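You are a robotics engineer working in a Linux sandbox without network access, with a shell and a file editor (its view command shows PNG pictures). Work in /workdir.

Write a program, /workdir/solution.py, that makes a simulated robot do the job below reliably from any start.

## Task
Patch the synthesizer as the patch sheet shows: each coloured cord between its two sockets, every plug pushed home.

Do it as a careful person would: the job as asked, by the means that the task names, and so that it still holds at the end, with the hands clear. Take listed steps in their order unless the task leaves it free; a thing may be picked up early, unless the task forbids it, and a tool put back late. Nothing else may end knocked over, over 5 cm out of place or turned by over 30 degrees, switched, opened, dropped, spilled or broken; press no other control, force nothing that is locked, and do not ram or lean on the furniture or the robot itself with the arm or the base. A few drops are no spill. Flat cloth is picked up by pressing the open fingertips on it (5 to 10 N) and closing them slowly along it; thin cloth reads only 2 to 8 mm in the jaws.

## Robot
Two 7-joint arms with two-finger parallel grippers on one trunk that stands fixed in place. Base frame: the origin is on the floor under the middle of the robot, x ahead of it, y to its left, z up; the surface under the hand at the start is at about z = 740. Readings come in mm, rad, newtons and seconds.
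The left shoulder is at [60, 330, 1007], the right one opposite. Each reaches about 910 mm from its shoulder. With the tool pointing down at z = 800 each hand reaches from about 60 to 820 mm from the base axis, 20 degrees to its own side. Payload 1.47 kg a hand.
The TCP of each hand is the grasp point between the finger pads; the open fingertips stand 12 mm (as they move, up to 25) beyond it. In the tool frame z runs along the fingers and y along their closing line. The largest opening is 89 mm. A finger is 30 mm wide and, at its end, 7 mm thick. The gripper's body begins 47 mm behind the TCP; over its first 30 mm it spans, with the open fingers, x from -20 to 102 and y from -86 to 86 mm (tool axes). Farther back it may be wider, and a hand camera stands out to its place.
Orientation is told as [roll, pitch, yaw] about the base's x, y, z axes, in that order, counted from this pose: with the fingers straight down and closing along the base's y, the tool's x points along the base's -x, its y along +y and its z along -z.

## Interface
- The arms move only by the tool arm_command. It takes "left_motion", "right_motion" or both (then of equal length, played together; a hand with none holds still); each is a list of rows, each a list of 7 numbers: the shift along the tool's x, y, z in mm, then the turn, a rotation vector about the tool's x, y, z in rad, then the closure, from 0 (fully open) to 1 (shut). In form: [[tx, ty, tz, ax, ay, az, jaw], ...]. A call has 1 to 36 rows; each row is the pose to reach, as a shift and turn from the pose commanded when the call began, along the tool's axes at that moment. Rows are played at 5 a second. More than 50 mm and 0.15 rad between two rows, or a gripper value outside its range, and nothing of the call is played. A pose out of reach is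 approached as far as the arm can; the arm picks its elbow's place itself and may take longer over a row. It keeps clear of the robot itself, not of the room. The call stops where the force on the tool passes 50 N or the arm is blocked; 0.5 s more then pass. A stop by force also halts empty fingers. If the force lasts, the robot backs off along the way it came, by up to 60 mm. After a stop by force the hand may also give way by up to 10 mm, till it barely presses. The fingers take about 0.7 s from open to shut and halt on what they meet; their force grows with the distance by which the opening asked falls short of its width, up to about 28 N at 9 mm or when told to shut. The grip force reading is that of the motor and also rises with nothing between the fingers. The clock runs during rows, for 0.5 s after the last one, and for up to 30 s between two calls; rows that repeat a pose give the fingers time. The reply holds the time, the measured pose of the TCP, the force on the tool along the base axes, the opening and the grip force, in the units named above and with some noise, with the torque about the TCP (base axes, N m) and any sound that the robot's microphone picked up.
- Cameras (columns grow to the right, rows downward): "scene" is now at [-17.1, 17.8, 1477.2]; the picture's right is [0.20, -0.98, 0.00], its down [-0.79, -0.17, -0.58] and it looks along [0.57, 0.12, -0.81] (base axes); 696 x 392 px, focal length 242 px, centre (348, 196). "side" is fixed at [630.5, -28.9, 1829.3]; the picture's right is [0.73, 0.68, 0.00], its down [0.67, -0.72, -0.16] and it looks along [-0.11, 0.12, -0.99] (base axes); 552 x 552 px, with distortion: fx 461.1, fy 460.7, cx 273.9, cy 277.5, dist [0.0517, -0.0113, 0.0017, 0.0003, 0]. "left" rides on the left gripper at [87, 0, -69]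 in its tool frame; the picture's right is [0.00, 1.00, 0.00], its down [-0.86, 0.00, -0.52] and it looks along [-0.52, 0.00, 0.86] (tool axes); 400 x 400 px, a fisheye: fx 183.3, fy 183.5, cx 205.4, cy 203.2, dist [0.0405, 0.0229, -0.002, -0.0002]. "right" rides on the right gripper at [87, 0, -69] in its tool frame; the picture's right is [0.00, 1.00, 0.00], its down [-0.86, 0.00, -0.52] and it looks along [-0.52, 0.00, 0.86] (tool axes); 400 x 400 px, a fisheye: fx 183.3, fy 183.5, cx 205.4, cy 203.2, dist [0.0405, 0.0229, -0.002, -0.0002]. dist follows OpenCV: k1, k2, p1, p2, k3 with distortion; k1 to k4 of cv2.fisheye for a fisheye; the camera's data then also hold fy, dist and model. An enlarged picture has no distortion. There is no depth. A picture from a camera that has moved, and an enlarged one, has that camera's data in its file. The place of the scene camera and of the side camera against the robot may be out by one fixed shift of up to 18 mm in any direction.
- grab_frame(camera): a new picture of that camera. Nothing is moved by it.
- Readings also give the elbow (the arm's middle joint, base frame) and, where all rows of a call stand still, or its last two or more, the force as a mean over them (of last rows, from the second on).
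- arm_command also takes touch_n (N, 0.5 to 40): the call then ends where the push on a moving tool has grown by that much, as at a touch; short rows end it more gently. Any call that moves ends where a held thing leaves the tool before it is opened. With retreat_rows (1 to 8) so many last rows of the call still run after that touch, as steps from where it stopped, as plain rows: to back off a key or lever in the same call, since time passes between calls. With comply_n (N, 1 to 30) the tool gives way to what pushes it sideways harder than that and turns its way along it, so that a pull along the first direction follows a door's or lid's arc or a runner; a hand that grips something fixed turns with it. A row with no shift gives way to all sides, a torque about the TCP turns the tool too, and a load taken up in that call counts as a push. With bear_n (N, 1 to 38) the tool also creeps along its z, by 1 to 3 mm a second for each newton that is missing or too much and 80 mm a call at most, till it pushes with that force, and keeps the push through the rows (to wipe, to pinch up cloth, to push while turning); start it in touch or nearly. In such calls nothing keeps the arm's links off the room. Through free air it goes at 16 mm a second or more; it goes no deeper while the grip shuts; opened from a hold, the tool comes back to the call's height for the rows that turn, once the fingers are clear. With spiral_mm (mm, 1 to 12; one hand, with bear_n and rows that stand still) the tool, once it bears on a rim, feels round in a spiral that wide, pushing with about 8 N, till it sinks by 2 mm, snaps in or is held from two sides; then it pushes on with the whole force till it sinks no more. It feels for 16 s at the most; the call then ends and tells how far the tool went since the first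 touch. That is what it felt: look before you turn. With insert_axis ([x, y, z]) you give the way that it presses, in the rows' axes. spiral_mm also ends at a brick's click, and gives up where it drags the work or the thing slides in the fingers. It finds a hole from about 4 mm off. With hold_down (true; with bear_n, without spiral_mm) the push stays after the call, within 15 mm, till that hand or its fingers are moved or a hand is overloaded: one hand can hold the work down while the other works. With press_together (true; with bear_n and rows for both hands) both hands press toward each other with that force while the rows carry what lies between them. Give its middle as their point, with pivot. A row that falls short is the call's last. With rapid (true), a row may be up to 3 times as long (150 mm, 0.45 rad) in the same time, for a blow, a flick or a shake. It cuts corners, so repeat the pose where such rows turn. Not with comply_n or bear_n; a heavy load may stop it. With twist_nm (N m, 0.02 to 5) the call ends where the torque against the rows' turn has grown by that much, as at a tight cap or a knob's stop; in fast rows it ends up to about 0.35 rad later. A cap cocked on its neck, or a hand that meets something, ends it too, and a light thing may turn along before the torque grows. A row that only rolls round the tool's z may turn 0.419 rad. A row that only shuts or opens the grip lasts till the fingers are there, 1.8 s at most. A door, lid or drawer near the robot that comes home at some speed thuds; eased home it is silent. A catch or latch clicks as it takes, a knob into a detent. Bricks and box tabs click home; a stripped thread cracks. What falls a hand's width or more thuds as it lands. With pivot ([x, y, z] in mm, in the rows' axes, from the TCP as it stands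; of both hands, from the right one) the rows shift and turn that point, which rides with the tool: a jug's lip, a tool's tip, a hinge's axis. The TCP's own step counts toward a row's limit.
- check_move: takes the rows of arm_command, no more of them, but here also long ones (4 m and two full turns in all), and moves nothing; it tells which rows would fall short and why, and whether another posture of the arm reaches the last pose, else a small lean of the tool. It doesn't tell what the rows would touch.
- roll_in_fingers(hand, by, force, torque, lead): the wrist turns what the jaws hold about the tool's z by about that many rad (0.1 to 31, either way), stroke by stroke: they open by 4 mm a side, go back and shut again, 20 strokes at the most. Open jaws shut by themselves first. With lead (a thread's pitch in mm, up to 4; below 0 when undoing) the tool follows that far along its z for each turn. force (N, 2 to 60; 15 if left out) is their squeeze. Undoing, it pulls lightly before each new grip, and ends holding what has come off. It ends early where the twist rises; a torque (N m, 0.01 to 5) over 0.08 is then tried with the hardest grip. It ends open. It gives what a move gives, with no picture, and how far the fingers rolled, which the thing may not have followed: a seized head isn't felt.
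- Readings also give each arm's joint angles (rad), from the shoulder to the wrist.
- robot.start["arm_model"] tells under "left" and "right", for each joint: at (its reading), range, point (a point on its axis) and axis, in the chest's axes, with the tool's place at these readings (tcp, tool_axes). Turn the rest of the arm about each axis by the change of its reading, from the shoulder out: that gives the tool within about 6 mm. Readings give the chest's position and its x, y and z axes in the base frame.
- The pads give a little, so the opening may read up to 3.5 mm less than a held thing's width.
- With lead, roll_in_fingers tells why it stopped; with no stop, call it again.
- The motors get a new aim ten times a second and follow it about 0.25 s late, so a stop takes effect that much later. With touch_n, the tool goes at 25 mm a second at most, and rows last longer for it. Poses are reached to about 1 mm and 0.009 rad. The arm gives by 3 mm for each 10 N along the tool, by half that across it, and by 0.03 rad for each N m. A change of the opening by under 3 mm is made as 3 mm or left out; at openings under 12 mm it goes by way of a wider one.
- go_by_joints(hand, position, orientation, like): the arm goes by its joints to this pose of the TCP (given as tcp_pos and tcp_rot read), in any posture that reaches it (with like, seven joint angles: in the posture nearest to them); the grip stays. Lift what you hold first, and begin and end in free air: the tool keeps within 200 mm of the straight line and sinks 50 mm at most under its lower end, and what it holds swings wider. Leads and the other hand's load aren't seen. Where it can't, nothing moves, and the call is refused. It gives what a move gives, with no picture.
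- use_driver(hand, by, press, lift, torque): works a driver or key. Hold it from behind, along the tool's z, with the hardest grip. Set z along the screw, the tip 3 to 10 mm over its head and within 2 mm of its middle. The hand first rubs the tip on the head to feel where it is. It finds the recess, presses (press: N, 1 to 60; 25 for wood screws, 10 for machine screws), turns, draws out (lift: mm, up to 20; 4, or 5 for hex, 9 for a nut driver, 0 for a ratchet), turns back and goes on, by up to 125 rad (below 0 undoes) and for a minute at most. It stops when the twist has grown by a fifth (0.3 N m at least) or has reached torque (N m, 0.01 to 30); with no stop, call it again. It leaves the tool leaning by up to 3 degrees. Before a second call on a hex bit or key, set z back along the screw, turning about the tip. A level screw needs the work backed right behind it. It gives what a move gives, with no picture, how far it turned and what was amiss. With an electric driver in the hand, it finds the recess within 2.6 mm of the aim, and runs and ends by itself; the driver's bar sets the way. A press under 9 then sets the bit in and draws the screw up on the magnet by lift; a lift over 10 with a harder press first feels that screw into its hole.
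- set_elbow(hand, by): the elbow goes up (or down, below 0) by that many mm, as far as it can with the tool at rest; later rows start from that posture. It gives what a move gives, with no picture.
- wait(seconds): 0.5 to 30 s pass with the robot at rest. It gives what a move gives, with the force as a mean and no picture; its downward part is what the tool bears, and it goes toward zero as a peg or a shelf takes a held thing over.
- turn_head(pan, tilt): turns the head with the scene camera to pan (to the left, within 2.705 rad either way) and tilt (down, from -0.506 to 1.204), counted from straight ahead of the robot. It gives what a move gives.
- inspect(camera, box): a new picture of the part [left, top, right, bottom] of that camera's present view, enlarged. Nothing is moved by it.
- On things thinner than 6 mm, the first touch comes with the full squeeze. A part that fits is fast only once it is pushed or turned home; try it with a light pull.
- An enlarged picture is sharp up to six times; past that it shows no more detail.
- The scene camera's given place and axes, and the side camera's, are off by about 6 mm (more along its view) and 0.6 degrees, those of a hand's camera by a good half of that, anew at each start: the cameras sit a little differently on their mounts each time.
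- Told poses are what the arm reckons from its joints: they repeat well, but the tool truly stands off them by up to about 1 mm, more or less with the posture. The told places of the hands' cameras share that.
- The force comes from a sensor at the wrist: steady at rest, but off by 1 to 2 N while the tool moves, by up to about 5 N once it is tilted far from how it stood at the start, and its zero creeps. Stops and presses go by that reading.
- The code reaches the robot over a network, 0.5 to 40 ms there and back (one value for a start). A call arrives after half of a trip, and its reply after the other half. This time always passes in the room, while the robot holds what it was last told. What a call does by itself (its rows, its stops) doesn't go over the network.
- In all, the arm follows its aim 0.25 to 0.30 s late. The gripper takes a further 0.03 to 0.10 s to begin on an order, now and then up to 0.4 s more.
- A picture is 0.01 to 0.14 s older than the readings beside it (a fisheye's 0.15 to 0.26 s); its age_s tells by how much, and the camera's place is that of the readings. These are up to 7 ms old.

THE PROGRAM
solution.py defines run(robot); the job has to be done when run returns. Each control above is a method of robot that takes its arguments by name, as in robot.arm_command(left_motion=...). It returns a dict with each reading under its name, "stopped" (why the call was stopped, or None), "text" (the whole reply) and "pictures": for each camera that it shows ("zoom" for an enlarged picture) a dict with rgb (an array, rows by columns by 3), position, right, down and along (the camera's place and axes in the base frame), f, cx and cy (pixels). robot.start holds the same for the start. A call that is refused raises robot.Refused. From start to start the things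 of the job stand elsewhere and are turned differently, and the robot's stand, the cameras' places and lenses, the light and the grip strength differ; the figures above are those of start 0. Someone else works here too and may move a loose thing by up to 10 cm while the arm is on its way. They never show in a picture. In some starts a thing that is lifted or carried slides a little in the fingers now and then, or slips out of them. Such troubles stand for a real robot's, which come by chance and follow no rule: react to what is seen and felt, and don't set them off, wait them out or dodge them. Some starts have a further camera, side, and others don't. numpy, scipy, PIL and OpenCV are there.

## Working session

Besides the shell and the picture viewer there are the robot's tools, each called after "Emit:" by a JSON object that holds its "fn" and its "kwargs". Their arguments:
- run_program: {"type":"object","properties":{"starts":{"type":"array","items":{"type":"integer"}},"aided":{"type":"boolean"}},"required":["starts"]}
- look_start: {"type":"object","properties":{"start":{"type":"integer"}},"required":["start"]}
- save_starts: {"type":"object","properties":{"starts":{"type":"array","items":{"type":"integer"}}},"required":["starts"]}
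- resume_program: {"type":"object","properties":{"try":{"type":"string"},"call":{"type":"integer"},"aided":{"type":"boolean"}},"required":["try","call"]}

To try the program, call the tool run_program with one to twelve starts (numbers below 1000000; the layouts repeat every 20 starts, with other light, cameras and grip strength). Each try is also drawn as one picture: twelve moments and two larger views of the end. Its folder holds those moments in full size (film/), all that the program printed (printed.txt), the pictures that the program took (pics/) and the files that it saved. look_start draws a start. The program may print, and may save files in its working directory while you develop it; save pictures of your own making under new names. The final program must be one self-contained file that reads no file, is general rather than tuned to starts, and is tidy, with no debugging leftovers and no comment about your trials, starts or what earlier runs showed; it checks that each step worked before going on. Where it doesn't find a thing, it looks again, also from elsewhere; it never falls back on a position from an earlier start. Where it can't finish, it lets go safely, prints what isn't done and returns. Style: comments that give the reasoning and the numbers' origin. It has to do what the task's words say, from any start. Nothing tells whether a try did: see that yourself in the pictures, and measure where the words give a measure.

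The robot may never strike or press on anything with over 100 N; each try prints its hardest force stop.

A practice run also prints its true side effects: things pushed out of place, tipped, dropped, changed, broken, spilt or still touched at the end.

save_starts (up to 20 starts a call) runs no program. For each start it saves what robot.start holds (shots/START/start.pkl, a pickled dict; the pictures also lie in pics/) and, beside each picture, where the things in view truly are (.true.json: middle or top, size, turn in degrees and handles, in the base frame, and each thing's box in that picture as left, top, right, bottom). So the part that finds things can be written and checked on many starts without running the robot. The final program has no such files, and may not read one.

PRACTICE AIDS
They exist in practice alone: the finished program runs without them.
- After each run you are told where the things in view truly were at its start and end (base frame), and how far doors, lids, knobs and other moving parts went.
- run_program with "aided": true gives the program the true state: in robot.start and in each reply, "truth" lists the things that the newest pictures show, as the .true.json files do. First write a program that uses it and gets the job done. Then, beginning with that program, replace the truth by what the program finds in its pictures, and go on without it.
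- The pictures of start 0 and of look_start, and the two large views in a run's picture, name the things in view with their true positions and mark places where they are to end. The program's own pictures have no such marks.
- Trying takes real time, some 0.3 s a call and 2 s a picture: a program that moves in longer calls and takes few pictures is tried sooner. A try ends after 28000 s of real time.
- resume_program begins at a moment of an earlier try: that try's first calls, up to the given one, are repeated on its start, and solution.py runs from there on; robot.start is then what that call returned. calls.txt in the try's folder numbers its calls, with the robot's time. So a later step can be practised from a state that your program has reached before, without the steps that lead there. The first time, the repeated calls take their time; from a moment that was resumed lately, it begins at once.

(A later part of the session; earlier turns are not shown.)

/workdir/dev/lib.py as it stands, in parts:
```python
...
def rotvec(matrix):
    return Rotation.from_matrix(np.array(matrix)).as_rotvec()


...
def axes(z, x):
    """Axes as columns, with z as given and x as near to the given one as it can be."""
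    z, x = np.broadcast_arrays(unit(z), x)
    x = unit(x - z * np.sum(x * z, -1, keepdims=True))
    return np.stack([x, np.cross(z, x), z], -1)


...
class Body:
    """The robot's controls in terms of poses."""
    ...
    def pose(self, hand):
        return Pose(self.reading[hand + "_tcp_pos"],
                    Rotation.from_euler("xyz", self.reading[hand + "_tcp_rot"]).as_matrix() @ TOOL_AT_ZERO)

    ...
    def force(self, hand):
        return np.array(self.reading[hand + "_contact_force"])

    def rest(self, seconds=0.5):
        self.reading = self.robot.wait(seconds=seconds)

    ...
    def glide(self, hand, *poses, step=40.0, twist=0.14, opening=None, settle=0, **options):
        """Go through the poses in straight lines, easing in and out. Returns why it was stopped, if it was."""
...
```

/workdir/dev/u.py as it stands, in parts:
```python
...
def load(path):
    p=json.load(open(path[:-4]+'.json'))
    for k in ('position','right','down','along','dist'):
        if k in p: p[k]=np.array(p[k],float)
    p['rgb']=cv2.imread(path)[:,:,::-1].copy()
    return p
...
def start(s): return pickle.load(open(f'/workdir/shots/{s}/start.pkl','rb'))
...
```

```bash
cd /workdir && cat src/20_panel.py; cat dev/l.sh; cat dev/z.py
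```

```text
# ---------------------------------------------------------------------------------------------------- synthesizer

class Panel:
    """Where the synthesizer stands: the middle of its sockets, and the heading from its front to its back."""

    def __init__(self, middle, yaw):
        self.middle, self.yaw = np.array(middle, float), float(yaw)
        self.back, self.left = heading(yaw), heading(yaw + np.pi / 2)

    def socket(self, row, col):
        return self.middle + (1 - row) * ROW_PITCH * self.back + (2.5 - col) * COL_PITCH * self.left

    def sockets(self):
        return np.array([self.socket(*s) for s in SOCKETS])

    def outside(self, points):
        """Level distance from the case; below 0 over it."""
        offset = np.asarray(points) - self.middle
        x, y = offset @ self.back, offset @ self.left
        dx, dy = np.maximum(CASE[0] - x, x - CASE[1]), np.abs(y) - CASE[2]
        return np.hypot(np.maximum(dx, 0), np.maximum(dy, 0)) + np.minimum(np.maximum(dx, dy), 0)

    def hides(self, view, points, margin):
        """Whether the case, grown by margin, stands between the camera and these points of the table."""
        pixels = view.project(points)
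        heights = np.linspace(TABLE_Z, PANEL_Z + margin, 4)
        return np.any([self.outside(view.on_plane(pixels, z * UP)) < margin for z in heights], 0)


def ring_map(view, grid):
    """How much each point of a 1 mm grid looks like a socket's middle (0.35 for a clear one, 0 for none): an even
    ring, 0.75 darker in log brightness than the panel. Knobs are far darker and uneven. The glossy hole can mirror
    a lamp, so it is left out."""
    light = np.log(view.sample(view.grey(), grid) + 8)
    ring, square, around = (cv2.filter2D(image, -1, annulus(*radii)) for image, radii in
                            ((light, (4.8, 7.0)), (light ** 2, (4.8, 7.0)), (light, (9.4, 11))))
    uneven = np.sqrt(np.maximum(square - ring ** 2, 0))
    seen = cv2.erode(view.sees(grid).astype(np.uint8), np.ones((21, 21)), borderValue=1)
    return np.maximum(0.6 - np.abs(around - ring - 0.75) - 1.5 * uneven, 0) * seen


def find_panel(view, middle, half_x, half_y, least=14):
    """The best fit of the whole socket grid, or None when too few sockets show."""
    grid = level_grid(np.array([middle[0], middle[1], PANEL_Z]), half_x, half_y)
    rings = ring_map(view, grid)
    # Wide peaks forgive the few mm by which an uncalibrated view is stretched.
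    wide = np.pad(blur(cv2.dilate(rings, np.ones((5, 5))), 1.2), 130)
    rows, cols = rings.shape
    best = (0, None)
    for yaw in np.arange(-1.0, 1.0, 0.02):
        offsets = np.rint(Panel(np.zeros(3), yaw).sockets()[:, :2]).astype(int) + 130
        total = sum(wide[i:i + rows, j:j + cols] for i, j in offsets)
        if total.max() > best[0]:
            peak = np.unravel_index(total.argmax(), total.shape)
            count = sum(wide[i + peak[0], j + peak[1]] > 0.12 for i, j in offsets)
            best = (total.max(), Panel(grid[peak], yaw) if count >= least else None)
    return best[1]


def ring_centre(view, guess, reach=5):
    """The pixel of the socket's middle within reach of guess, from a circle through the outer edge of its ring.
    None unless over half of that edge is seen."""
    grid = level_grid(guess, reach + 13, reach + 13)
    near = ring_map(view, grid)[13:-13, 13:-13]
    if near.max() < 0.08:
        return None
    middle = grid[13:-13, 13:-13][np.unravel_index(near.argmax(), near.shape)]
    spokes = np.array([heading(a) for a in np.arange(48) * np.pi / 24])
    radii = np.arange(RING_R - 2.6, RING_R + 2.6, 0.1)
    smooth = max(2.0, 6 * view.pixel_size(guess))
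    for _ in range(2):
        profile = view.sample(view.grey(), middle + spokes[:, None] * radii[:, None])
        rise = ndimage.gaussian_filter1d(profile, smooth, axis=1, order=1, mode="nearest")
        edge = radii[rise.argmax(1)]
        good = rise.max(1) > 0.5 * np.median(rise.max(1))
        model = np.column_stack([spokes[:, :2], np.ones(len(spokes))])
        fit = np.array([0, 0, np.median(edge)])
        for limit in (1.5, 0.8, 0.4, 0.3):
            keep = good & (np.abs(edge - model @ fit) < limit)
            if keep.sum() < 8:
                return None
            fit = np.linalg.lstsq(model[keep], edge[keep], rcond=None)[0]
        middle = middle + [fit[0], fit[1], 0]
    return view.project(middle) if keep.sum() > 26 and abs(fit[2] - RING_R) < 0.9 else None


def rings_in(view, panel):
    """The sockets whose rings show clearly, each with its pixel."""
    found = {s: ring_centre(view, panel.socket(*s), 6) for s in SOCKETS}
    return {s: pixel for s, pixel in found.items() if pixel is not None}


def fit_panel(sights, panel, loose):
    """The panel's place that fits best the rings in some views, each given with its camera's name, and with it the
    shift and turn of each camera in loose, which tells how many mm and rad that one may be off."""

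    def unpack(x):
        return Panel([x[0], x[1], PANEL_Z], x[2]), dict(zip(loose, x[3:].reshape(-1, 6)))

    def misses(x):
        guess, fixes = unpack(x)
        parts = [fixes[name] / np.repeat(loose[name], 3) for name in loose]
        for name, view, rings in sights:
            seen = view.fixed(fixes.get(name, np.zeros(6))).on_plane(list(rings.values()), guess.middle)
            # A ring's middle is found to about a third of a pixel, and to 0.3 mm with the arm's own errors.
            parts.append((seen - [guess.socket(*s) for s in rings])[:, :2].ravel() / 0.3)
        return np.concatenate(parts)

    start = [*panel.middle[:2], panel.yaw, *np.zeros(6 * len(loose))]
    return unpack(optimize.least_squares(misses, start, loss="soft_l1", f_scale=2.0, x_scale="jac").x)


def print_map(view, grid):
    """The panel's dark print as seen from above, whatever the light."""
    step = np.linalg.norm(grid[0, 1] - grid[0, 0])
    light = np.log(view.sample(blur(view.grey(), 0.4 * step / view.pixel_size(grid.mean((0, 1))) + 0.3), grid) + 20)
    seen = cv2.erode(view.sees(grid).astype(np.uint8), np.ones((7, 7)))
    return np.clip(blur(light, 1.2 / step) - blur(light, 6 / step), -0.3, 0.3) * seen


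def face_grid(panel, margin, step):
    return level_grid(panel.middle + (CASE[0] + CASE[1]) / 2 * panel.back, (CASE[1] - CASE[0]) / 2 + margin,
                      CASE[2] + margin, step, panel.yaw)


def track_panel(view, panel, face, reach, swing):
    """Where the face, a print_map of the empty panel at 2 mm, is now: within reach mm and swing rad of panel.
    Labels and rim tell the columns apart even when plugs, cords and fingers cover half of it. Also gives the match."""
    best = (-1.0, panel)
    for yaw in panel.yaw + np.arange(-swing, swing + 0.01, 0.025):
        turned = Panel(panel.middle, yaw)
        match = cv2.matchTemplate(print_map(view, face_grid(turned, reach, 2.0)), face, cv2.TM_CCORR)
        i, j = np.unravel_index(match.argmax(), match.shape)
        if match[i, j] > best[0]:
            best = (match[i, j], Panel(panel.middle + (2 * i - reach) * turned.back + (2 * j - reach) * turned.left, yaw))
    return best[1], float(best[0] / np.sum(face ** 2))


#!/bin/bash
# l.sh RUN t0 t1 [grep -v pattern]: log lines between two times
awk -v a=$2 -v b=$3 '$1>=a && $1<=b' /workdir/runs/$1/log.txt | grep -v "${4:-sheet\|panel}" | sed -E "s/ +/ /g; s/\[ /[/g; s/ \]/]/g; s/'TRUE-est', //; s/stopped in row/stop/" | cut -c1-${5:-170}
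#!/usr/bin/env python3
"""z.py RUN lo hi [width] [cols]: montage of a run's zoom pictures (by picture number; lo may be a comma list with hi=0)"""
import sys, cv2, numpy as np, os, glob
run=glob.glob('/workdir/runs/'+sys.argv[1])[0]
W=int(sys.argv[4]) if len(sys.argv)>4 else 392
want=[int(a) for a in sys.argv[2].split(',')] if sys.argv[3]=='0' else range(int(sys.argv[2]),int(sys.argv[3])+1)
ims=[]
for f in sorted(glob.glob(run+'/pics/*zoom.png'),key=lambda f:int(os.path.basename(f).split('_')[0])):
    n=int(os.path.basename(f).split('_')[0])
    if n not in want: continue
    im=cv2.imread(f);h,w=im.shape[:2]; k=min(W*1.3/w,W/h) if w>h else W/h; im=cv2.resize(im,None,fx=k,fy=k,interpolation=cv2.INTER_AREA)
    cv2.putText(im,str(n),(3,13),0,0.5,(0,255,255),1); ims.append(im)
rows=[[]]; LIM=int(sys.argv[5]) if len(sys.argv)>5 else 1600
for i in ims:
    if sum(j.shape[1] for j in rows[-1])+i.shape[1]>LIM: rows.append([])
    rows[-1].append(i)
o=np.zeros((len(rows)*W,max(sum(j.shape[1] for j in r) for r in rows),3),np.uint8)
for k,r in enumerate(rows):
    x=0
    for i in r: o[k*W:k*W+i.shape[0],x:x+i.shape[1]]=i; x+=i.shape[1]
cv2.imwrite('/workdir/dev/a.png',o)
```

```bash
cd /workdir && ls runs/016_start1; dev/l.sh 016_start1 0 2000 "sheet\|panel\|scan\|examine\|down\|pinch\|offer\|hover\|track\|ring" 150
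```

```text
calls.txt
film
film.png
log.txt
pics
printed.txt
solution.py
 28.3 PLAN white (0, 0) right c4.3 f1 [380. -75. 1020.] -120.0 -1.0 0.0 -120.0 30.0
 62.4 grip 13.6 [0.1 0.1 0.] [1.3 0.5 0.3]
 79.7 aligned [-0.2 -0.1 0.1] [-0.51 0.55 0.83] 240.0 ([-0.2, -1.2, -0.8], 69.0, 1)
 82.6 feel 0 stop 10 9.77 [-0.7 -0.1 0.5]
 85.8 note left [-7.9 1.5 16.7] ['heard: snap']
 85.8 push None 28.77 [-7.9 1.5 16.7]
 86.5 note left [-4. -0.3 9.2] []
 86.5 in 28.77 [-4. -0.3 9.2] ([-0.6, -1.8, 0.0], 69.0, 1)
 92.4 PLAN white (0, 1) left c3.7 f1 [464.63 189.41 860.] 140.0 1.0 0.0 -20.0 60.0
 117.4 grip 13.6 [0.5 0.2 -0.1] [-0.3 1.3 -1.2]
 133.5 aligned [-0.3 0.1 0.] [0.27 0.18 0.46] 340.0 ([-1.2, 0.2, -1.5], 175.0, 1)
 136.2 feel 0 stop 10 8.34 [1.2 0.5 -0.3]
 139.5 push None 25.14 [-4.5 -4.7 18.2]
 141.5 push None 30.93 [-6.3 -7.2 28.]
 143.1 push None 35.84 [-4. -8.3 31.5]
 143.9 note right [1.6 -4.7 19.5] []
 143.9 in 35.83 [1.6 -4.7 19.5] ([0.8, 0.3, 3.0], 172.0, 1)
 150.2 PLAN green (2, 3) left c3.4 f1 [320. 75. 1020.] 120.0 1.0 0.0 60.0 30.0
 185.0 grip 13.6 [0.2 0.3 0.] [0.3 1.6 -1.]
 201.2 aligned [-0.2 0.5 0.4] [-0.52 -0.58 0.02] 60.0 ([0.0, -0.2, -2.0], 60.0, 0)
 203.8 feel 0 None 8.88 [-0.8 0.3 1.8]
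 207.2 note right [-9.5 -3.8 20.6] ['heard: snap']
 207.2 push None 28.68 [-9.5 -3.8 20.6]
 208.0 note right [-5. -1.2 11.5] []
 208.0 in 28.68 [-5. -1.2 11.5] ([0.5, 1.1, 0.0], 60.0, 1)
 213.2 PLAN green (0, 5) left c3.4 f1 [397.58 35.3 900.] 140.0 1.0 0.0 0.0 60.0
 238.7 grip 13.6 [0.3 0.1 0.1] [0.1 1.1 -1.2]
 255.2 aligned [-0.6 0.2 -0.1] [0.88 0.36 0.] 0.0 ([-0.8, -0.2, -1.0], 63.0, 1)
 257.8 feel 0 None 8.9 [1.8 -0.2 1.5]
 261.2 note right [-3.2 -2.5 17.1] ['heard: snap']
 261.2 push None 29.1 [-3.2 -2.5 17.1]
 262.0 note right [0.9 -1.1 9.] []
 262.0 in 29.1 [0.9 -1.1 9.] ([0.2, 0.2, 0.0], 63.0, 0)
 267.9 PLAN yellow (2, 1) right c2.7 f1 [320. -220. 1020.] -120.0 -1.0 0.0 -20.0 30.0
 299.2 grip 13.6 [0.1 0.9 0.] [1.3 -0.6 -0.1]
 316.1 aligned [0. 0.1 0.3] [0.41 0.13 0.01] 340.0 ([-1.2, -0.8, -1.0], 158.0, 0)
 318.8 feel 0 stop 10 8.29 [1.2 0.3 0.2]
 322.1 note left [-2. 4.9 16.3] ['heard: snap']
 322.1 push None 27.59 [-2. 4.9 16.3]
 322.9 note left [1.5 2.4 8.8] []
 322.9 in 27.59 [1.5 2.4 8.8] ([0.2, -0.8, 1.0], 156.0, 1)
 328.4 PLAN yellow (0, 4) left c3.4 f1 [377.57 58.01 860.] 160.0 -1.0 0.0 0.0 60.0
 354.2 grip 13.6 [0.1 -0.2 0.4] [-0.8 1.4 -0.8]
 374.5 aligned [-0.6 0. -0.1] [0.24 -0.2 -0.4] 0.0 ([-0.9, 0.4, -0.6], 109.0, 1)
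 377.1 feel 0 None 9.3 [1.4 0.2 0.3]
 380.3 note right [-5.9 -3.2 16.] ['heard: snap']
 380.3 push None 29.2 [-5.9 -3.2 16.]
 381.1 note right [-1.9 -1.5 7.7] []
 381.1 in 29.2 [-1.9 -1.5 7.7] ([0.3, -0.6, 0.0], 110.0, 0)
 386.7 PLAN orange (1, 4) right c7.3 f1 [320. -220. 1020.] -120.0 -1.0 0.0 0.0 30.0
 414.8 grip 13.6 [0.3 1. -0.3] [0.9 -0.5 0.8]
 432.1 aligned [0.2 -0.2 0.1] [0.41 -0.08 0.69] 0.0 None
 434.1 feel 0 stop 7 0.21 [0.2 -0.1 0.3]
 438.6 feel 1.6 stop 8 8.2 [-0.2 0.2 0.7]
 442.0 push None 19.2 [-10.6 11.1 26.8]
 444.4 note left [-7.3 10.8 28.4] ['heard: snap']
 444.4 push None 35.9 [-7.3 10.8 28.4]
 445.2 note left [-2.1 6.5 18.2] []
 445.2 in 35.9 [-2.1 6.5 18.2] None
 451.0 PLAN orange (1, 5) left c6.2 f1 [599.61 -234.66 900.] -80.0 1.0 0.0 -80.0 60.0
 478.1 grip 13.6 [-1.3 -0.1 0.8] [-1.3 -0.2 -1.8]
 495.9 aligned [-0.7 -0.2 0.5] [0.2 0.1 0.08] 280.0 None
 498.1 feel 0 stop 8 1.92 [-0.8 -0.5 0.7]
 502.2 feel 1.6 stop 8 7.02 [-1.3 0.5 0.5]
 505.6 push None 25.82 [-11.4 -1.7 21.4]
 507.6 note right [-15.5 -2.6 32.4] ['heard: snap']
 507.6 push None 32.52 [-15.5 -2.6 32.4]
 508.4 note right [-7. 0.5 16.7] []
 508.4 in 32.52 [-7. 0.5 16.7] None
 515.3 PLAN blue (2, 2) right c8.0 f1 [320. 75. 1020.] -120.0 -1.0 0.0 -20.0 30.0
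 546.3 grip 13.6 [0.2 0.7 -0.2] [1. 0. -0.3]
 563.3 aligned [0. 0.1 0.5] [-0.08 0.12 -0.32] 340.0 ([-0.9, -1.3, -0.7], 155.0, 1)
 566.3 feel 0 stop 10 9.02 [0.5 0.5 0.7]
 569.5 push stop 13 19.11 [2.3 -0.2 0.]
 571.9 push None 19.91 [-6.2 8.9 28.8]
 574.2 note left [-2.7 8.5 31.6] ['heard: snap']
 574.2 push None 36.21 [-2.7 8.5 31.6]
 575.0 note left [4.3 1.5 16.] []
 575.0 in 36.21 [4.3 1.5 16.] ([-0.1, -1.1, 0.0], 153.0, 0)
 580.5 PLAN blue (0, 3) left c3.1 f1 [383.58 78.92 900.] 140.0 1.0 0.0 20.0 60.0
 606.2 grip 13.6 [-0.2 0.4 0.1] [0.1 1.3 -1.4]
 622.6 aligned [-1. 0.5 0.] [-0.51 -0.11 0.74] 20.0 ([-0.2, 0.2, -0.7], -60.0, 2)
 625.2 feel 0 None 8.96 [-2.2 0.1 1.9]
 628.6 note right [-7.8 -2.8 17.3] ['heard: snap']
 628.6 push None 29.06 [-7.8 -2.8 17.3]
 629.4 note right [-3.9 -0.8 9.7] []
 629.4 in 29.16 [-3.9 -0.8 9.7] ([0.3, 0.1, 0.0], -60.0, 1)
 634.9 PLAN purple (1, 0) left c9.5 f1 [320. -75. 1020.] 120.0 1.0 -0.15 -40.0 30.0
 666.9 grip 13.6 [-0.6 0.5 -0.2] [0.6 1.6 -1.7]
 685.5 aligned [-1. 0.2 0.] [-0.59 -0.43 0.51] 320.0 None
 688.3 feel 0 stop 10 8.79 [-0.6 0. 0.]
 691.7 note right [-7.2 -7.6 17.7] ['heard: snap']
 691.7 push None 28.5 [-7.2 -7.6 17.7]
 692.5 note right [-3.8 -4.4 9.7] []
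 692.5 in 28.5 [-3.8 -4.4 9.7] None
 698.5 PLAN purple (1, 3) right c4.0 f1 [436. -78.55 860.] -154.38 1.0 0.0 -100.0 60.0
 724.0 grip 13.6 [0.7 0.5 -0.3] [-2. 0. 0.7]
 739.6 aligned [0.3 0.6 0.] [0.47 -0.04 0.34] 260.0 None
 742.6 feel 0 stop 10 9.15 [0.7 0.4 0.4]
 745.8 push None 27.16 [-3.9 3.6 14.2]
 747.6 note left [-8.1 7.2 27.9] ['heard: snap']
 747.6 push None 28.86 [-8.1 7.2 27.9]
 748.4 note left [-4.7 3.9 17.9] []
 748.4 in 28.86 [-4.7 3.9 17.9] None
 754.3 PLAN red (1, 1) left c9.5 f1 [380. -75. 1020.] 120.0 1.0 0.0 60.0 60.0
 783.4 grip 13.6 [-0.4 0.4 -0.5] [0.3 1.4 -1.2]
 799.7 aligned [-1.2 0.2 -0.3] [-0.06 -0.28 0.07] 60.0 ([-0.1, -0.7, -1.1], 59.0, 0)
 802.3 feel 0 None 9.73 [-1.4 2.1 1.6]
 805.5 push None 26.23 [-7.8 -3.7 21.4]
 807.5 push None 26.52 [-15. -9. 41.3]
 808.7 push stop 4 26.42 [-3.6 0.3 4.5]
 809.5 in 26.32 [-3.5 0.1 2.9] ([0.8, 0.1, 2.0], 59.0, 1)
 814.4 PLAN red (0, 2) left c6.6 f1 [375.37 83.03 860.] 160.0 -1.0 0.0 0.0 60.0
 839.3 grip 13.6 [-0.3 0.9 0.] [-0.5 0.8 -1.7]
 858.7 aligned [-1. 0.6 -0.3] [-0.07 -0.04 0.13] 0.0 ([-0.2, -0.1, -1.1], -145.0, 1)
 861.3 feel 0 None 8.97 [-0.9 0.8 1.9]
 864.7 note right [-6.5 -3.4 17.4] ['heard: snap']
 864.7 push None 28.97 [-6.5 -3.4 17.4]
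 865.5 note right [-4. -1.5 11.2] []
 865.5 in 28.97 [-4. -1.5 11.2] ([0.7, -0.1, 0.0], -145.0, 0)
```

```bash
cd /workdir && dev/l.sh 016_start2 0 2000 "sheet\|panel\|scan\|examine\|down\|pinch\|offer\|hover\|track\|note\|grip\| in " 130 | head -90; head -5 runs/016_start2/calls.txt | cut -c1-150
```

```text
 29.8 PLAN white (0, 0) right c6.7 f1 [380. -75. 1020.] -120.0 -1.0 0.0 -120.0 30.0
 81.8 ring [-0.13 -0.05 -0.]
 83.3 aligned [0.2 0.1 -0.2] [0.28 -0.39 0.52] 240.0 ([-0.1, 0.3, 1.5], 58.0, 0)
 93.0 feel -1.6 None 9.88 [1. -0.5 -0.1]
 96.1 push None 31.58 [-4. 0.2 12.4]
 102.8 PLAN white (0, 1) left c9.4 f1 [429.34 164.18 900.] 145.62 1.0 -0.15 -160.0 60.0
 139.6 ring [0.38 0.02 -0.06]
 141.0 aligned [-0.4 0.2 0.] [-0.04 -0.11 0.03] 200.0 ([0.8, 0.1, -0.0], 137.0, 1)
 143.6 feel 0 None 9.65 [-0.5 -0.3 0.2]
 146.8 push None 22.85 [-11.8 -10.1 21.1]
 149.0 push None 31.25 [-13.9 -13.1 30.4]
 156.7 PLAN orange (1, 4) right c3.1 f1 [380. -75. 1020.] -120.0 -1.0 0.0 -40.0 30.0
 206.4 ring [0.28 0.27 -0.]
 207.8 aligned [0.4 0.4 -0.4] [-0.2 0.31 -0.3] 320.0 None
 217.2 feel -1.6 None 10.0 [1.4 -0.5 0.1]
 220.4 push None 28.8 [-3.2 5.1 14.4]
 222.1 push None 32.1 [-9.3 10.9 25.9]
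 229.1 PLAN orange (1, 5) left c4.4 f1 [411.44 36.74 900.] 160.0 1.0 0.0 -20.0 60.0
 270.7 ring [-0.09 0.08 -0.]
 272.1 aligned [-0.4 0.4 0.2] [-0.04 0.3 -0.04] 340.0 None
 274.8 feel 0 None 9.34 [-0.8 -0.5 1.9]
 277.9 push None 27.24 [-7.6 -5.4 20.7]
 279.7 push None 33.04 [-8.3 -7. 29.7]
 281.1 push None 33.94 [-7.8 -8. 36.1]
 287.7 PLAN yellow (2, 1) right c2.6 f1 [380. -75. 1020.] -120.0 -1.0 0.0 -40.0 30.0
 335.5 ring [-0.11 0.03 -0.]
 336.9 aligned [0.1 0.4 0.2] [0.06 -0.37 0.76] 320.0 ([1.4, 0.4, 3.2], 138.0, 0)
 362.7 TROUBLE the yellow plug did not find its socket
 378.6 PLAN green (2, 3) left c2.8 f1 [380. 75. 1020.] 120.0 1.0 0.0 60.0 30.0
 425.4 ring [-0.2 0.18 0.]
 426.8 aligned [0.1 0.5 0.4] [0.23 0.47 -0.05] 60.0 ([-0.0, -0.7, 1.0], 61.0, 0)
 429.4 feel 0 None 9.95 [0.1 0.7 0.2]
 432.6 push None 26.34 [-7.1 -4.1 20.4]
 434.6 push None 34.54 [-8.2 -3.7 26.]
 440.8 PLAN green (0, 5) left c3.1 f1 [408.8 67.64 860.] 160.0 -1.0 0.0 0.0 60.0
 482.4 ring [0.32 0.08 -0.]
 483.9 aligned [-0.4 0.6 0.3] [-0.07 0.61 0.33] 0.0 ([-0.4, 0.4, -0.3], 155.0, 0)
 486.5 feel 0 None 8.87 [0.6 0.4 0.9]
 489.8 push None 21.67 [-8.7 -3.7 26.4]
 492.0 push None 35.97 [-5.6 -4. 30.3]
 493.0 push None 36.07 [-0.5 -2.9 30.7]
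 499.3 PLAN yellow (2, 1) right c6.5 f1 [320. 75. 1020.] -150.0 -1.0 0.0 -40.0 30.0
 514.4 TROUBLE the fingers closed to 0.0 mm, which is not the yellow plug's pin
 520.6 PLAN red (1, 1) left c6.0 f1 [380. 75. 1020.] 120.0 1.0 0.0 40.0 30.0
 564.3 ring [0.6 -0.18 -0.]
 565.7 aligned [0. 0.4 0.1] [-0.22 0.31 0.32] 40.0 ([0.1, -0.3, 0.7], 50.0, 1)
 568.4 feel 0 None 10.18 [0.4 0.4 0.4]
 571.5 push None 26.38 [-6.2 -5.8 17.5]
 573.5 push None 31.88 [-9.1 -9.3 27.8]
 579.9 PLAN red (0, 2) right c3.4 f1 [398.94 54.32 900.] -160.0 -1.0 0.0 -100.0 60.0
 618.2 ring [-0.23 0.13 -0.]
 619.7 aligned [0.6 0.6 -0.6] [-0.29 -0.31 -0.2] 260.0 ([0.2, 0.4, 2.2], 106.0, 1)
 632.8 push None 31.9 [-2.1 0.2 10.6]
 639.6 PLAN purple (1, 3) left c12.0 f1 [320. 220. 1020.] 120.0 1.0 0.0 40.0 60.0
 686.7 ring [0.11 0.02 -0.]
 688.1 aligned [-0.1 0.5 0.] [-0.21 -0.18 -0.01] 40.0 None
 690.7 feel 0 None 10.01 [-0.5 -0.1 1.]
 693.9 push None 26.51 [-7. -4.8 20.2]
 696.0 push None 32.41 [-8.1 -5.6 27.7]
 702.2 PLAN purple (1, 0) right c3.7 f1 [422.44 -88.65 900.] -140.0 -1.0 0.0 20.0 60.0
 742.2 ring None
 743.6 aligned [0.1 0.4 0.2] [-0.16 -0.92 0.71] 20.0 None
 753.4 feel -1.6 None 10.49 [0.7 0.9 -0.4]
 756.5 push None 28.19 [-8.4 4.7 19.3]
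 758.3 push None 31.39 [-13.8 8.1 32.1]
 759.9 push None 35.09 [-11.3 9.5 37.1]
 767.4 PLAN blue (2, 2) left c8.6 f1 [380. 75. 1020.] 120.0 1.0 0.0 20.0 30.0
 815.6 ring [0.13 0.01 0.]
 817.1 aligned [0.1 0.4 -0.1] [0.31 -0.01 0.03] 20.0 ([-0.3, -0.2, 2.0], 22.0, 0)
 819.7 feel 0 None 9.87 [0.3 0.3 0.1]
 822.9 push None 25.27 [-6.8 -6. 19.7]
 824.8 push None 31.17 [-8.3 -8.2 31.3]
 826.4 push None 36.97 [-6. -6.8 31.7]
 832.7 PLAN blue (0, 3) right c2.3 f1 [388.63 -40.24 900.] -140.0 -1.0 0.0 -80.0 60.0
 845.6 TROUBLE the fingers closed to 0.0 mm, which is not the blue plug's pin
 852.0 PLAN blue (0, 3) right c6.3 f1 [388.6 -40.29 900.] -140.0 -1.0 0.0 -80.0 60.0
 864.9 TROUBLE the fingers closed to 0.0 mm, which is not the blue plug's pin
 871.0 PLAN blue (0, 3) right c10.3 f1 [388.6 -40.28 900.] -140.0 -1.0 0.0 -80.0 60.0
 883.5 TROUBLE the fingers closed to 0.0 mm, which is not the blue plug's pin
 889.9 PLAN blue (0, 3) right c14.4 f1 [388.59 -40.3 900.] -140.0 -1.0 0.0 -80.0 60.0
 902.3 TROUBLE the fingers closed to 0.0 mm, which is not the blue plug's pin
 908.5 PLAN blue (0, 3) right c18.4 f1 [388.63 -40.31 900.] -140.0 -1.0 0.0 -80.0 60.0
 921.2 TROUBLE the fingers closed to 0.0 mm, which is not the blue plug's pin
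 927.4 PLAN blue (0, 3) right c22.4 f1 [388.59 -40.31 900.] -140.0 -1.0 0.0 -80.0 60.0
 940.6 TROUBLE the fingers closed to 0.0 mm, which is not the blue plug's pin
 946.8 PLAN blue (0, 3) right c26.4 f1 [388.6 -40.27 900.] -140.0 -1.0 0.0 -80.0 60.0
 959.9 TROUBLE the fingers closed to 0.0 mm, which is not the blue plug's pin
 966.0 PLAN blue (0, 3) right c30.4 f1 [388.61 -40.35 900.] -140.0 -1.0 0.0 -80.0 60.0
 978.6 TROUBLE the fingers closed to 0.0 mm, which is not the blue plug's pin
 984.9 PLAN blue (0, 3) right c34.4 f1 [388.6 -40.3 900.] -140.0 -1.0 0.0 -80.0 60.0
1 3.3 s go_by_joints
2 6.4 s go_by_joints
3 7.5 s turn_head
4 7.5 s grab_frame
5 7.6 s inspect
```

```bash
cd /workdir && dev/l.sh 016_start2 300 372 "sheet\|panel\|scan\|hover\|track" 150; dev/l.sh 016_start2 60 98 "sheet\|panel\|scan\|hover\|track" 150;  dev/l.sh 016_start2 483 495 "sheet\|panel\|scan\|hover\|track" 150; grep -n "33[4-7]\.. s\|48[2-4]\.. s" runs/016_start2/calls.txt; ls runs/016_start2/pics | wc -l
```

```text
 303.2 down None [-0.32 0.72 -0.41] [-0.2 0. 0.3]
 304.2 pinch 6.3 [-0.2 0.2 0.4]
 312.4 offered 6.3 [0.1 0.2 0.2] [0.46 0.66 -0.42 1.62 0.99 2.38 -2.02]
 317.8 offer seen [-0. 2.31 2.71] [-0. 0.03 1.] 1.0 ([1.6, 0.7, 2.8], 57.0, 34)
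 321.0 grip 13.5 [0.4 -0.2 -0.5] [-0.2 0.6 0.1]
 335.5 ring [-0.11 0.03 -0.]
 336.9 aligned [0.1 0.4 0.2] [0.06 -0.37 0.76] 320.0 ([1.4, 0.4, 3.2], 138.0, 0)
 339.3 feel 0 stop 9 4.14 [0.4 0.3 -0.2]
 342.7 feel 1.6 stop 4 3.04 [-0.2 0. 0.1]
 346.3 feel -1.6 stop 6 5.14 [0.8 0.3 0.]
 349.6 feel 3.2 stop 4 3.04 [-0.3 0.5 0.]
 353.3 feel -3.2 stop 5 3.94 [0.2 -0.1 0.1]
 357.0 feel 4.8 stop 5 2.94 [-0.3 0.1 0.3]
 360.8 feel -4.8 stop 6 3.14 [0.5 -0.1 -0.3]
 362.7 TROUBLE the yellow plug did not find its socket
 61.6 offer seen [-0. 1.76 1.84] [0. -0.02 1.] 0.92 ([1.9, -0.4, 1.7], 58.0, 34)
 64.8 grip 13.5 [1.2 0. -0.3] [-1.2 0. 0.6]
 81.8 ring [-0.13 -0.05 -0.]
 83.3 aligned [0.2 0.1 -0.2] [0.28 -0.39 0.52] 240.0 ([-0.1, 0.3, 1.5], 58.0, 0)
 85.7 feel 0 stop 9 4.38 [1.5 -0.1 -0.3]
 89.1 feel 1.6 stop 5 3.59 [1.2 0.7 -0.6]
 93.0 feel -1.6 None 9.88 [1. -0.5 -0.1]
 96.1 note left [-4. 0.2 12.4] ['heard: snap']
 96.1 push None 31.58 [-4. 0.2 12.4]
 96.9 in 31.58 [-1.1 -0.9 6.1] ([1.3, 0.9, 0.0], 58.0, 0)
 483.9 aligned [-0.4 0.6 0.3] [-0.07 0.61 0.33] 0.0 ([-0.4, 0.4, -0.3], 155.0, 0)
 486.5 feel 0 None 8.87 [0.6 0.4 0.9]
 489.8 push None 21.67 [-8.7 -3.7 26.4]
 492.0 push None 35.97 [-5.6 -4. 30.3]
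 493.0 push None 36.07 [-0.5 -2.9 30.7]
 493.7 note right [5.9 -0.1 17.9] []
 493.7 in 36.07 [5.9 -0.1 17.9] ([-0.4, 0.0, 2.0], 153.0, 0)
205:205 335.5 s arm_command
206:206 335.6 s inspect
207:207 336.9 s arm_command
208:208 337.0 s inspect
297:297 482.4 s arm_command
298:298 482.5 s inspect
299:299 483.9 s arm_command
300:300 483.9 s inspect
386
```

```bash
cd /workdir && cat dev/b.sh; grep -n " 14[0-9]\.. s\| 27[4-5]\.. s\| 48[6-7]\.. s" runs/016_start2/calls.txt | cut -d: -f2 | tr '\n' ';'; python3 - <<'E'
import pickle
s=pickle.load(open('/workdir/shots/2/start.pkl','rb'))
print(s.keys())
E
```

```text
#!/bin/bash
# dev/lib.py = all of src. 's': solution.py without the DBG lines; 'd': with them; '-': with them plus stdin
cd /workdir; cat src/*.py > dev/lib.py
case "$1" in -) cat dev/lib.py - > solution.py;; d) cp dev/lib.py solution.py;; s) grep -v '# DBG$' dev/lib.py > solution.py;; esac
91 141.0 s arm_command;92 141.1 s inspect;93 143.6 s arm_command;94 146.8 s arm_command;95 149.0 s arm_command;96 149.7 s arm_command;170 274.8 s arm_command;301 486.5 s arm_command;dict_keys(['stopped', 'text', 't', 'left_tcp_pos', 'left_tcp_rot', 'left_contact_force', 'left_moment', 'left_gripper_width', 'left_finger_force', 'left_joint angles', 'left_elbow', 'right_tcp_pos', 'right_tcp_rot', 'right_contact_force', 'right_moment', 'right_gripper_width', 'right_finger_force', 'right_joint angles', 'right_elbow', 'chest position', 'chest axes', 'head pan, tilt', 'pictures', 'arm_model'])
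```

```bash
cd /workdir && dev/b.sh - <<'E'

def run(robot):
    import pickle
    first = robot.start
    class R:
        start = pickle.load(open('/workdir/shots/2/start.pkl','rb'))
        def __getattr__(s, k): return getattr(robot, k)
    body = Body(R()); body.reading = first
    hand = "right"; body.opening[hand] = 0.0
    p0 = body.pose(hand)
    print("axes", p0.axes.round(2).tolist(), p0.place)
    body.rest(); f0 = body.force(hand); m0 = np.array(body.reading[hand+"_moment"])
    total = np.zeros(3)
    def show(tag):
        p = body.pose(hand); f = body.force(hand); m = np.array(body.reading[hand+"_moment"])
        print(tag, "cmd", total.round(1), "d", (p.place-p0.place).round(1), "r", (1000*rotvec(p.axes @ p0.axes.T)).round(0), "F", f.round(1), "M", m.round(2), "snap" in body.reading["text"])
    show("0")
    for dz in (4, 4, 4, 4, 3, 2, 2, 2, 2, 2, 2, 2):
        f = body.force(hand)
        shift = np.array([0.3*f[0], 0.3*f[1], -dz]); total += shift
        body.glide(hand, body.pose(hand) + shift, step=3, settle=2)
        show("push")
        if "snap" in body.reading["text"]: break
        if np.hypot(*body.force(hand)[:2]) > 3:
            f = body.force(hand)
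            shift = np.array([0.3*f[0], 0.3*f[1], 0]); total += shift
            body.glide(hand, body.pose(hand) + shift, step=3, settle=2)
            show("null")
            if "snap" in body.reading["text"]: break
    for shift in ([2,0,0],[-2,0,0],[0,2,0],[0,-2,0],[0,0,3],[0,0,-3]):
        shift = np.array(shift, float); total += shift
        body.glide(hand, body.pose(hand) + shift, step=3, settle=3)
        show("probe")
E
```

```text
(no output)
```

Emit:
{"fn": "resume_program", "kwargs": {"try": "016_start2", "call": 93, "aided": true}}

```text
start 2: the program ran to its end; ended at 167 s after 18 calls; force stops 0; side effects: pat white lead a is still touched; pat white lead is still touched; picture: runs/017_start2/film.png
truly, at the start (base frame, mm): white patch cord middle [661.0, -129.0, 743.0]; white patch plug middle [557.0, -138.0, 747.0], turned -74.0 degrees; white patch plug middle [568.0, -176.0, 747.0], turned -74.0 degrees; red patch cord middle [568.0, 324.0, 743.0]; red patch plug middle [464.0, 312.0, 747.0], turned -72.0 degrees; red patch plug middle [476.0, 274.0, 747.0], turned -72.0 degrees; yellow patch cord middle [633.0, -399.0, 743.0]; yellow patch plug middle [561.0, -324.0, 747.0], turned -125.0 degrees; yellow patch plug middle [538.0, -356.0, 747.0], turned -125.0 degrees; blue patch cord middle [793.0, 263.0, 743.0]; blue patch plug middle [703.0, 274.0, 747.0], turned -89.0 degrees; blue patch plug middle [704.0, 234.0, 747.0], turned -89.0 degrees; green patch cord middle [734.0, 516.0, 743.0]; green patch plug middle [633.0, 543.0, 747.0], turned -94.0 degrees; green patch plug middle [630.0, 504.0, 747.0], turned -94.0 degrees; orange patch cord middle [682.0, -257.0, 743.0]
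truly, at the end (base frame, mm): white patch cord middle [592.0, 155.0, 823.0]; white patch plug middle [602.0, 118.0, 795.0], turned 138.0 degrees; white patch plug middle [600.0, 164.0, 795.0], turned 58.0 degrees; red patch cord middle [567.0, 324.0, 743.0]; red patch plug middle [464.0, 312.0, 747.0], turned -72.0 degrees; red patch plug middle [476.0, 274.0, 747.0], turned -72.0 degrees; yellow patch cord middle [633.0, -399.0, 743.0]; yellow patch plug middle [561.0, -324.0, 747.0], turned -125.0 degrees; yellow patch plug middle [538.0, -356.0, 747.0], turned -125.0 degrees; blue patch cord middle [793.0, 263.0, 743.0]; blue patch plug middle [703.0, 274.0, 747.0], turned -89.0 degrees; blue patch plug middle [704.0, 234.0, 747.0], turned -89.0 degrees; green patch cord middle [734.0, 516.0, 743.0]; green patch plug middle [633.0, 543.0, 747.0], turned -94.0 degrees; green patch plug middle [630.0, 504.0, 747.0], turned -94.0 degrees; orange patch cord middle [682.0, -257.0, 743.0]
axes [[-0.93, -0.34, 0.14], [-0.34, 0.94, 0.06], [-0.15, 0.0, -0.99]] [599.1 116.6 845.1]
0 cmd [0. 0. 0.] d [0. 0. 0.] r [0. 0. 0.] F [-0.4 -0.5  0.1] M [-0.05 -0.03 -0.02] False
push cmd [-0.1 -0.2 -4. ] d [-0.1  0.2 -2.6] r [0. 0. 0.] F [-1.6 -1.9  3.3] M [-0.1   0.02 -0.03] False
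push cmd [-0.6 -0.7 -8. ] d [-0.1  0.6 -5.6] r [0. 0. 0.] F [-1.6 -1.6  3.2] M [-0.1   0.   -0.03] False
push cmd [ -1.1  -1.2 -12. ] d [-0.3 -0.1 -7.9] r [ 4. -4.  0.] F [-0.2 -0.6  4.5] M [-0.03 -0.05 -0.03] False
push cmd [ -1.1  -1.4 -16. ] d [-0.2  0.  -9.3] r [ 5. -3.  1.] F [-2.1 -1.4  7.8] M [-0.1   0.   -0.03] False
push cmd [ -1.8  -1.8 -19. ] d [ -0.2   0.  -11.2] r [ 5. -3.  1.] F [-2.6 -2.   9.1] M [-0.15  0.06 -0.03] False
null cmd [ -2.6  -2.4 -19. ] d [ -0.5  -0.1 -11.3] r [ 7. -9.  3.] F [-0.1  0.5  8.4] M [-0.04 -0.08 -0.03] False
push cmd [ -2.6  -2.2 -21. ] d [ -0.5  -0.1 -12.5] r [ 7. -9.  3.] F [-0.4  0.1  9.2] M [-0.04 -0.08 -0.03] False
push cmd [ -2.7  -2.2 -23. ] d [ -0.5  -0.3 -13.9] r [ 7. -9.  3.] F [-0.4  0.1  9.2] M [-0.04 -0.08 -0.03] False
push cmd [ -2.8  -2.2 -25. ] d [ -0.5  -0.1 -16.6] r [ 5. -8.  2.] F [-0.7 -1.   9. ] M [-0.09 -0.03 -0.04] False
push cmd [ -3.   -2.5 -27. ] d [ -0.4   0.  -18.7] r [ 7. -9.  3.] F [-0.7 -0.3  9.2] M [-0.03 -0.06 -0.03] False
push cmd [ -3.2  -2.6 -29. ] d [ -0.7  -0.1 -19.3] r [  8. -12.   1.] F [ 0.4 -0.1  9.8] M [-0.04 -0.08 -0.03] True
probe cmd [ -1.2  -2.6 -29. ] d [ -0.2  -0.3 -20.1] r [ 4. -6.  2.] F [-2.3 -1.1 10.1] M [-0.08  0.05 -0.03] False
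probe cmd [ -3.2  -2.6 -29. ] d [ -0.4  -0.3 -20.1] r [  6. -11.   2.] F [0.8 0.4 8.9] M [-0.09 -0.06 -0.02] False
probe cmd [ -3.2  -0.6 -29. ] d [ -0.4  -0.1 -20.1] r [  2. -11.  -0.] F [-0.3 -2.2  9.8] M [-0.13 -0.05 -0.03] False
probe cmd [ -3.2  -2.6 -29. ] d [ -0.4  -0.2 -20.1] r [  6. -12.   2.] F [0.8 0.4 8.9] M [-0.1  -0.1  -0.03] False
probe cmd [ -3.2  -2.6 -26. ] d [ -0.5  -0.3 -20.1] r [  7. -12.   2.] F [2.6 1.8 5. ] M [ 0.03 -0.2  -0.02] False
probe cmd [ -3.2  -2.6 -29. ] d [ -0.5  -0.3 -20.1] r [  7. -12.   2.] F [0.8 0.4 8.7] M [-0.04 -0.14 -0.02] False
```

```bash
cd /workdir && cat > dev/p.py <<'E'
#!/usr/bin/env python3
"""p.py RUN t0 t1 [size] [maxwidth]: montage of the zoom pictures taken between two robot times"""
import sys, glob, os, subprocess
run=sys.argv[1]; t0,t1=float(sys.argv[2]),float(sys.argv[3])
calls=[l.split() for l in open(f'/workdir/runs/{run}/calls.txt')]
times=[float(c[1]) for c in calls if c[3]=='inspect']
nums=sorted(int(os.path.basename(f).split('_')[0]) for f in glob.glob(f'/workdir/runs/{run}/pics/*zoom.png'))
times=times[len(times)-len(nums):]
sel=[(n,t) for n,t in zip(nums,times) if t0<=t<=t1]
print(sel)
subprocess.run(['python3','/workdir/dev/z.py',run,','.join(str(n) for n,t in sel),'0']+sys.argv[4:])
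E
python3 dev/p.py 016_start1 790 815 330 1500
```

```text
[(530, 795.5), (532, 798.3), (534, 799.7), (543, 814.4)]
```

View /workdir/dev/a.png

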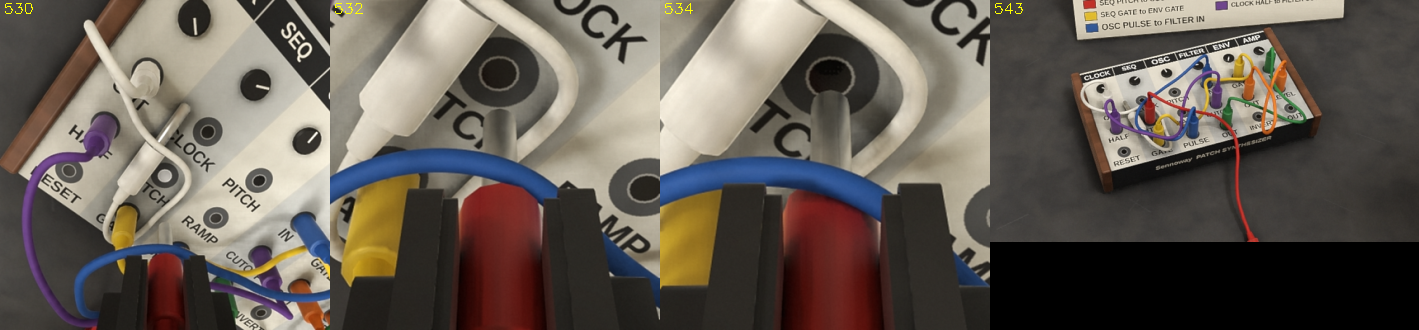

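```bash
cd /workdir && dev/l.sh 016_start2 500 515 "track" 200; dev/l.sh 016_start2 830 846 "track" 200;  python3 dev/p.py 016_start2 833 846 330 1500; cp dev/a.png dev/b.png;  python3 dev/p.py 016_start2 503 515 330 1500; python3 -c "
import cv2,numpy as np
a,b=cv2.imread('dev/a.png'),cv2.imread('dev/b.png');w=max(a.shape[1],b.shape[1])
cv2.imwrite('dev/a.png',np.vstack([np.pad(i,((0,0),(0,w-i.shape[1]),(0,0))) for i in (a,b)]))"
```

```text
 509.8 examine [347.64 134.41 749.24] [-0.54 -0.84 0.05] 0.95 moved [1.3 1.98 2.24] ([-0.6, -0.4, -2.2], 147.0, 90)
 513.4 down None [-0.5 -0.17 0.27] [0.1 0.7 0.2]
 514.4 pinch 0.0 [-0.9 -1.5 5.7]
 514.4 TROUBLE the fingers closed to 0.0 mm, which is not the yellow plug's pin
 832.7 scan b(306,23,-173|0.97)
 832.7 PLAN blue (0, 3) right c2.3 f1 [388.63 -40.24 900.] -140.0 -1.0 0.0 -80.0 60.0
 840.5 examine [303.5 24.38 747.35] [-0.99 -0.12 -0.12] 1.0 moved [-2.14 1.54 0.35] ([0.5, -0.4, -0.4], 92.0, 82)
 844.0 down None [0.21 0.13 -0.14] [0.4 0.2 -0.1]
 845.6 pinch 0.0 [-0.3 -0.1 5.5]
 845.6 TROUBLE the fingers closed to 0.0 mm, which is not the blue plug's pin
[(574, 833.9), (577, 839.1), (579, 840.5), (583, 845.6)]
[(361, 508.4), (363, 509.9), (367, 514.4)]
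```

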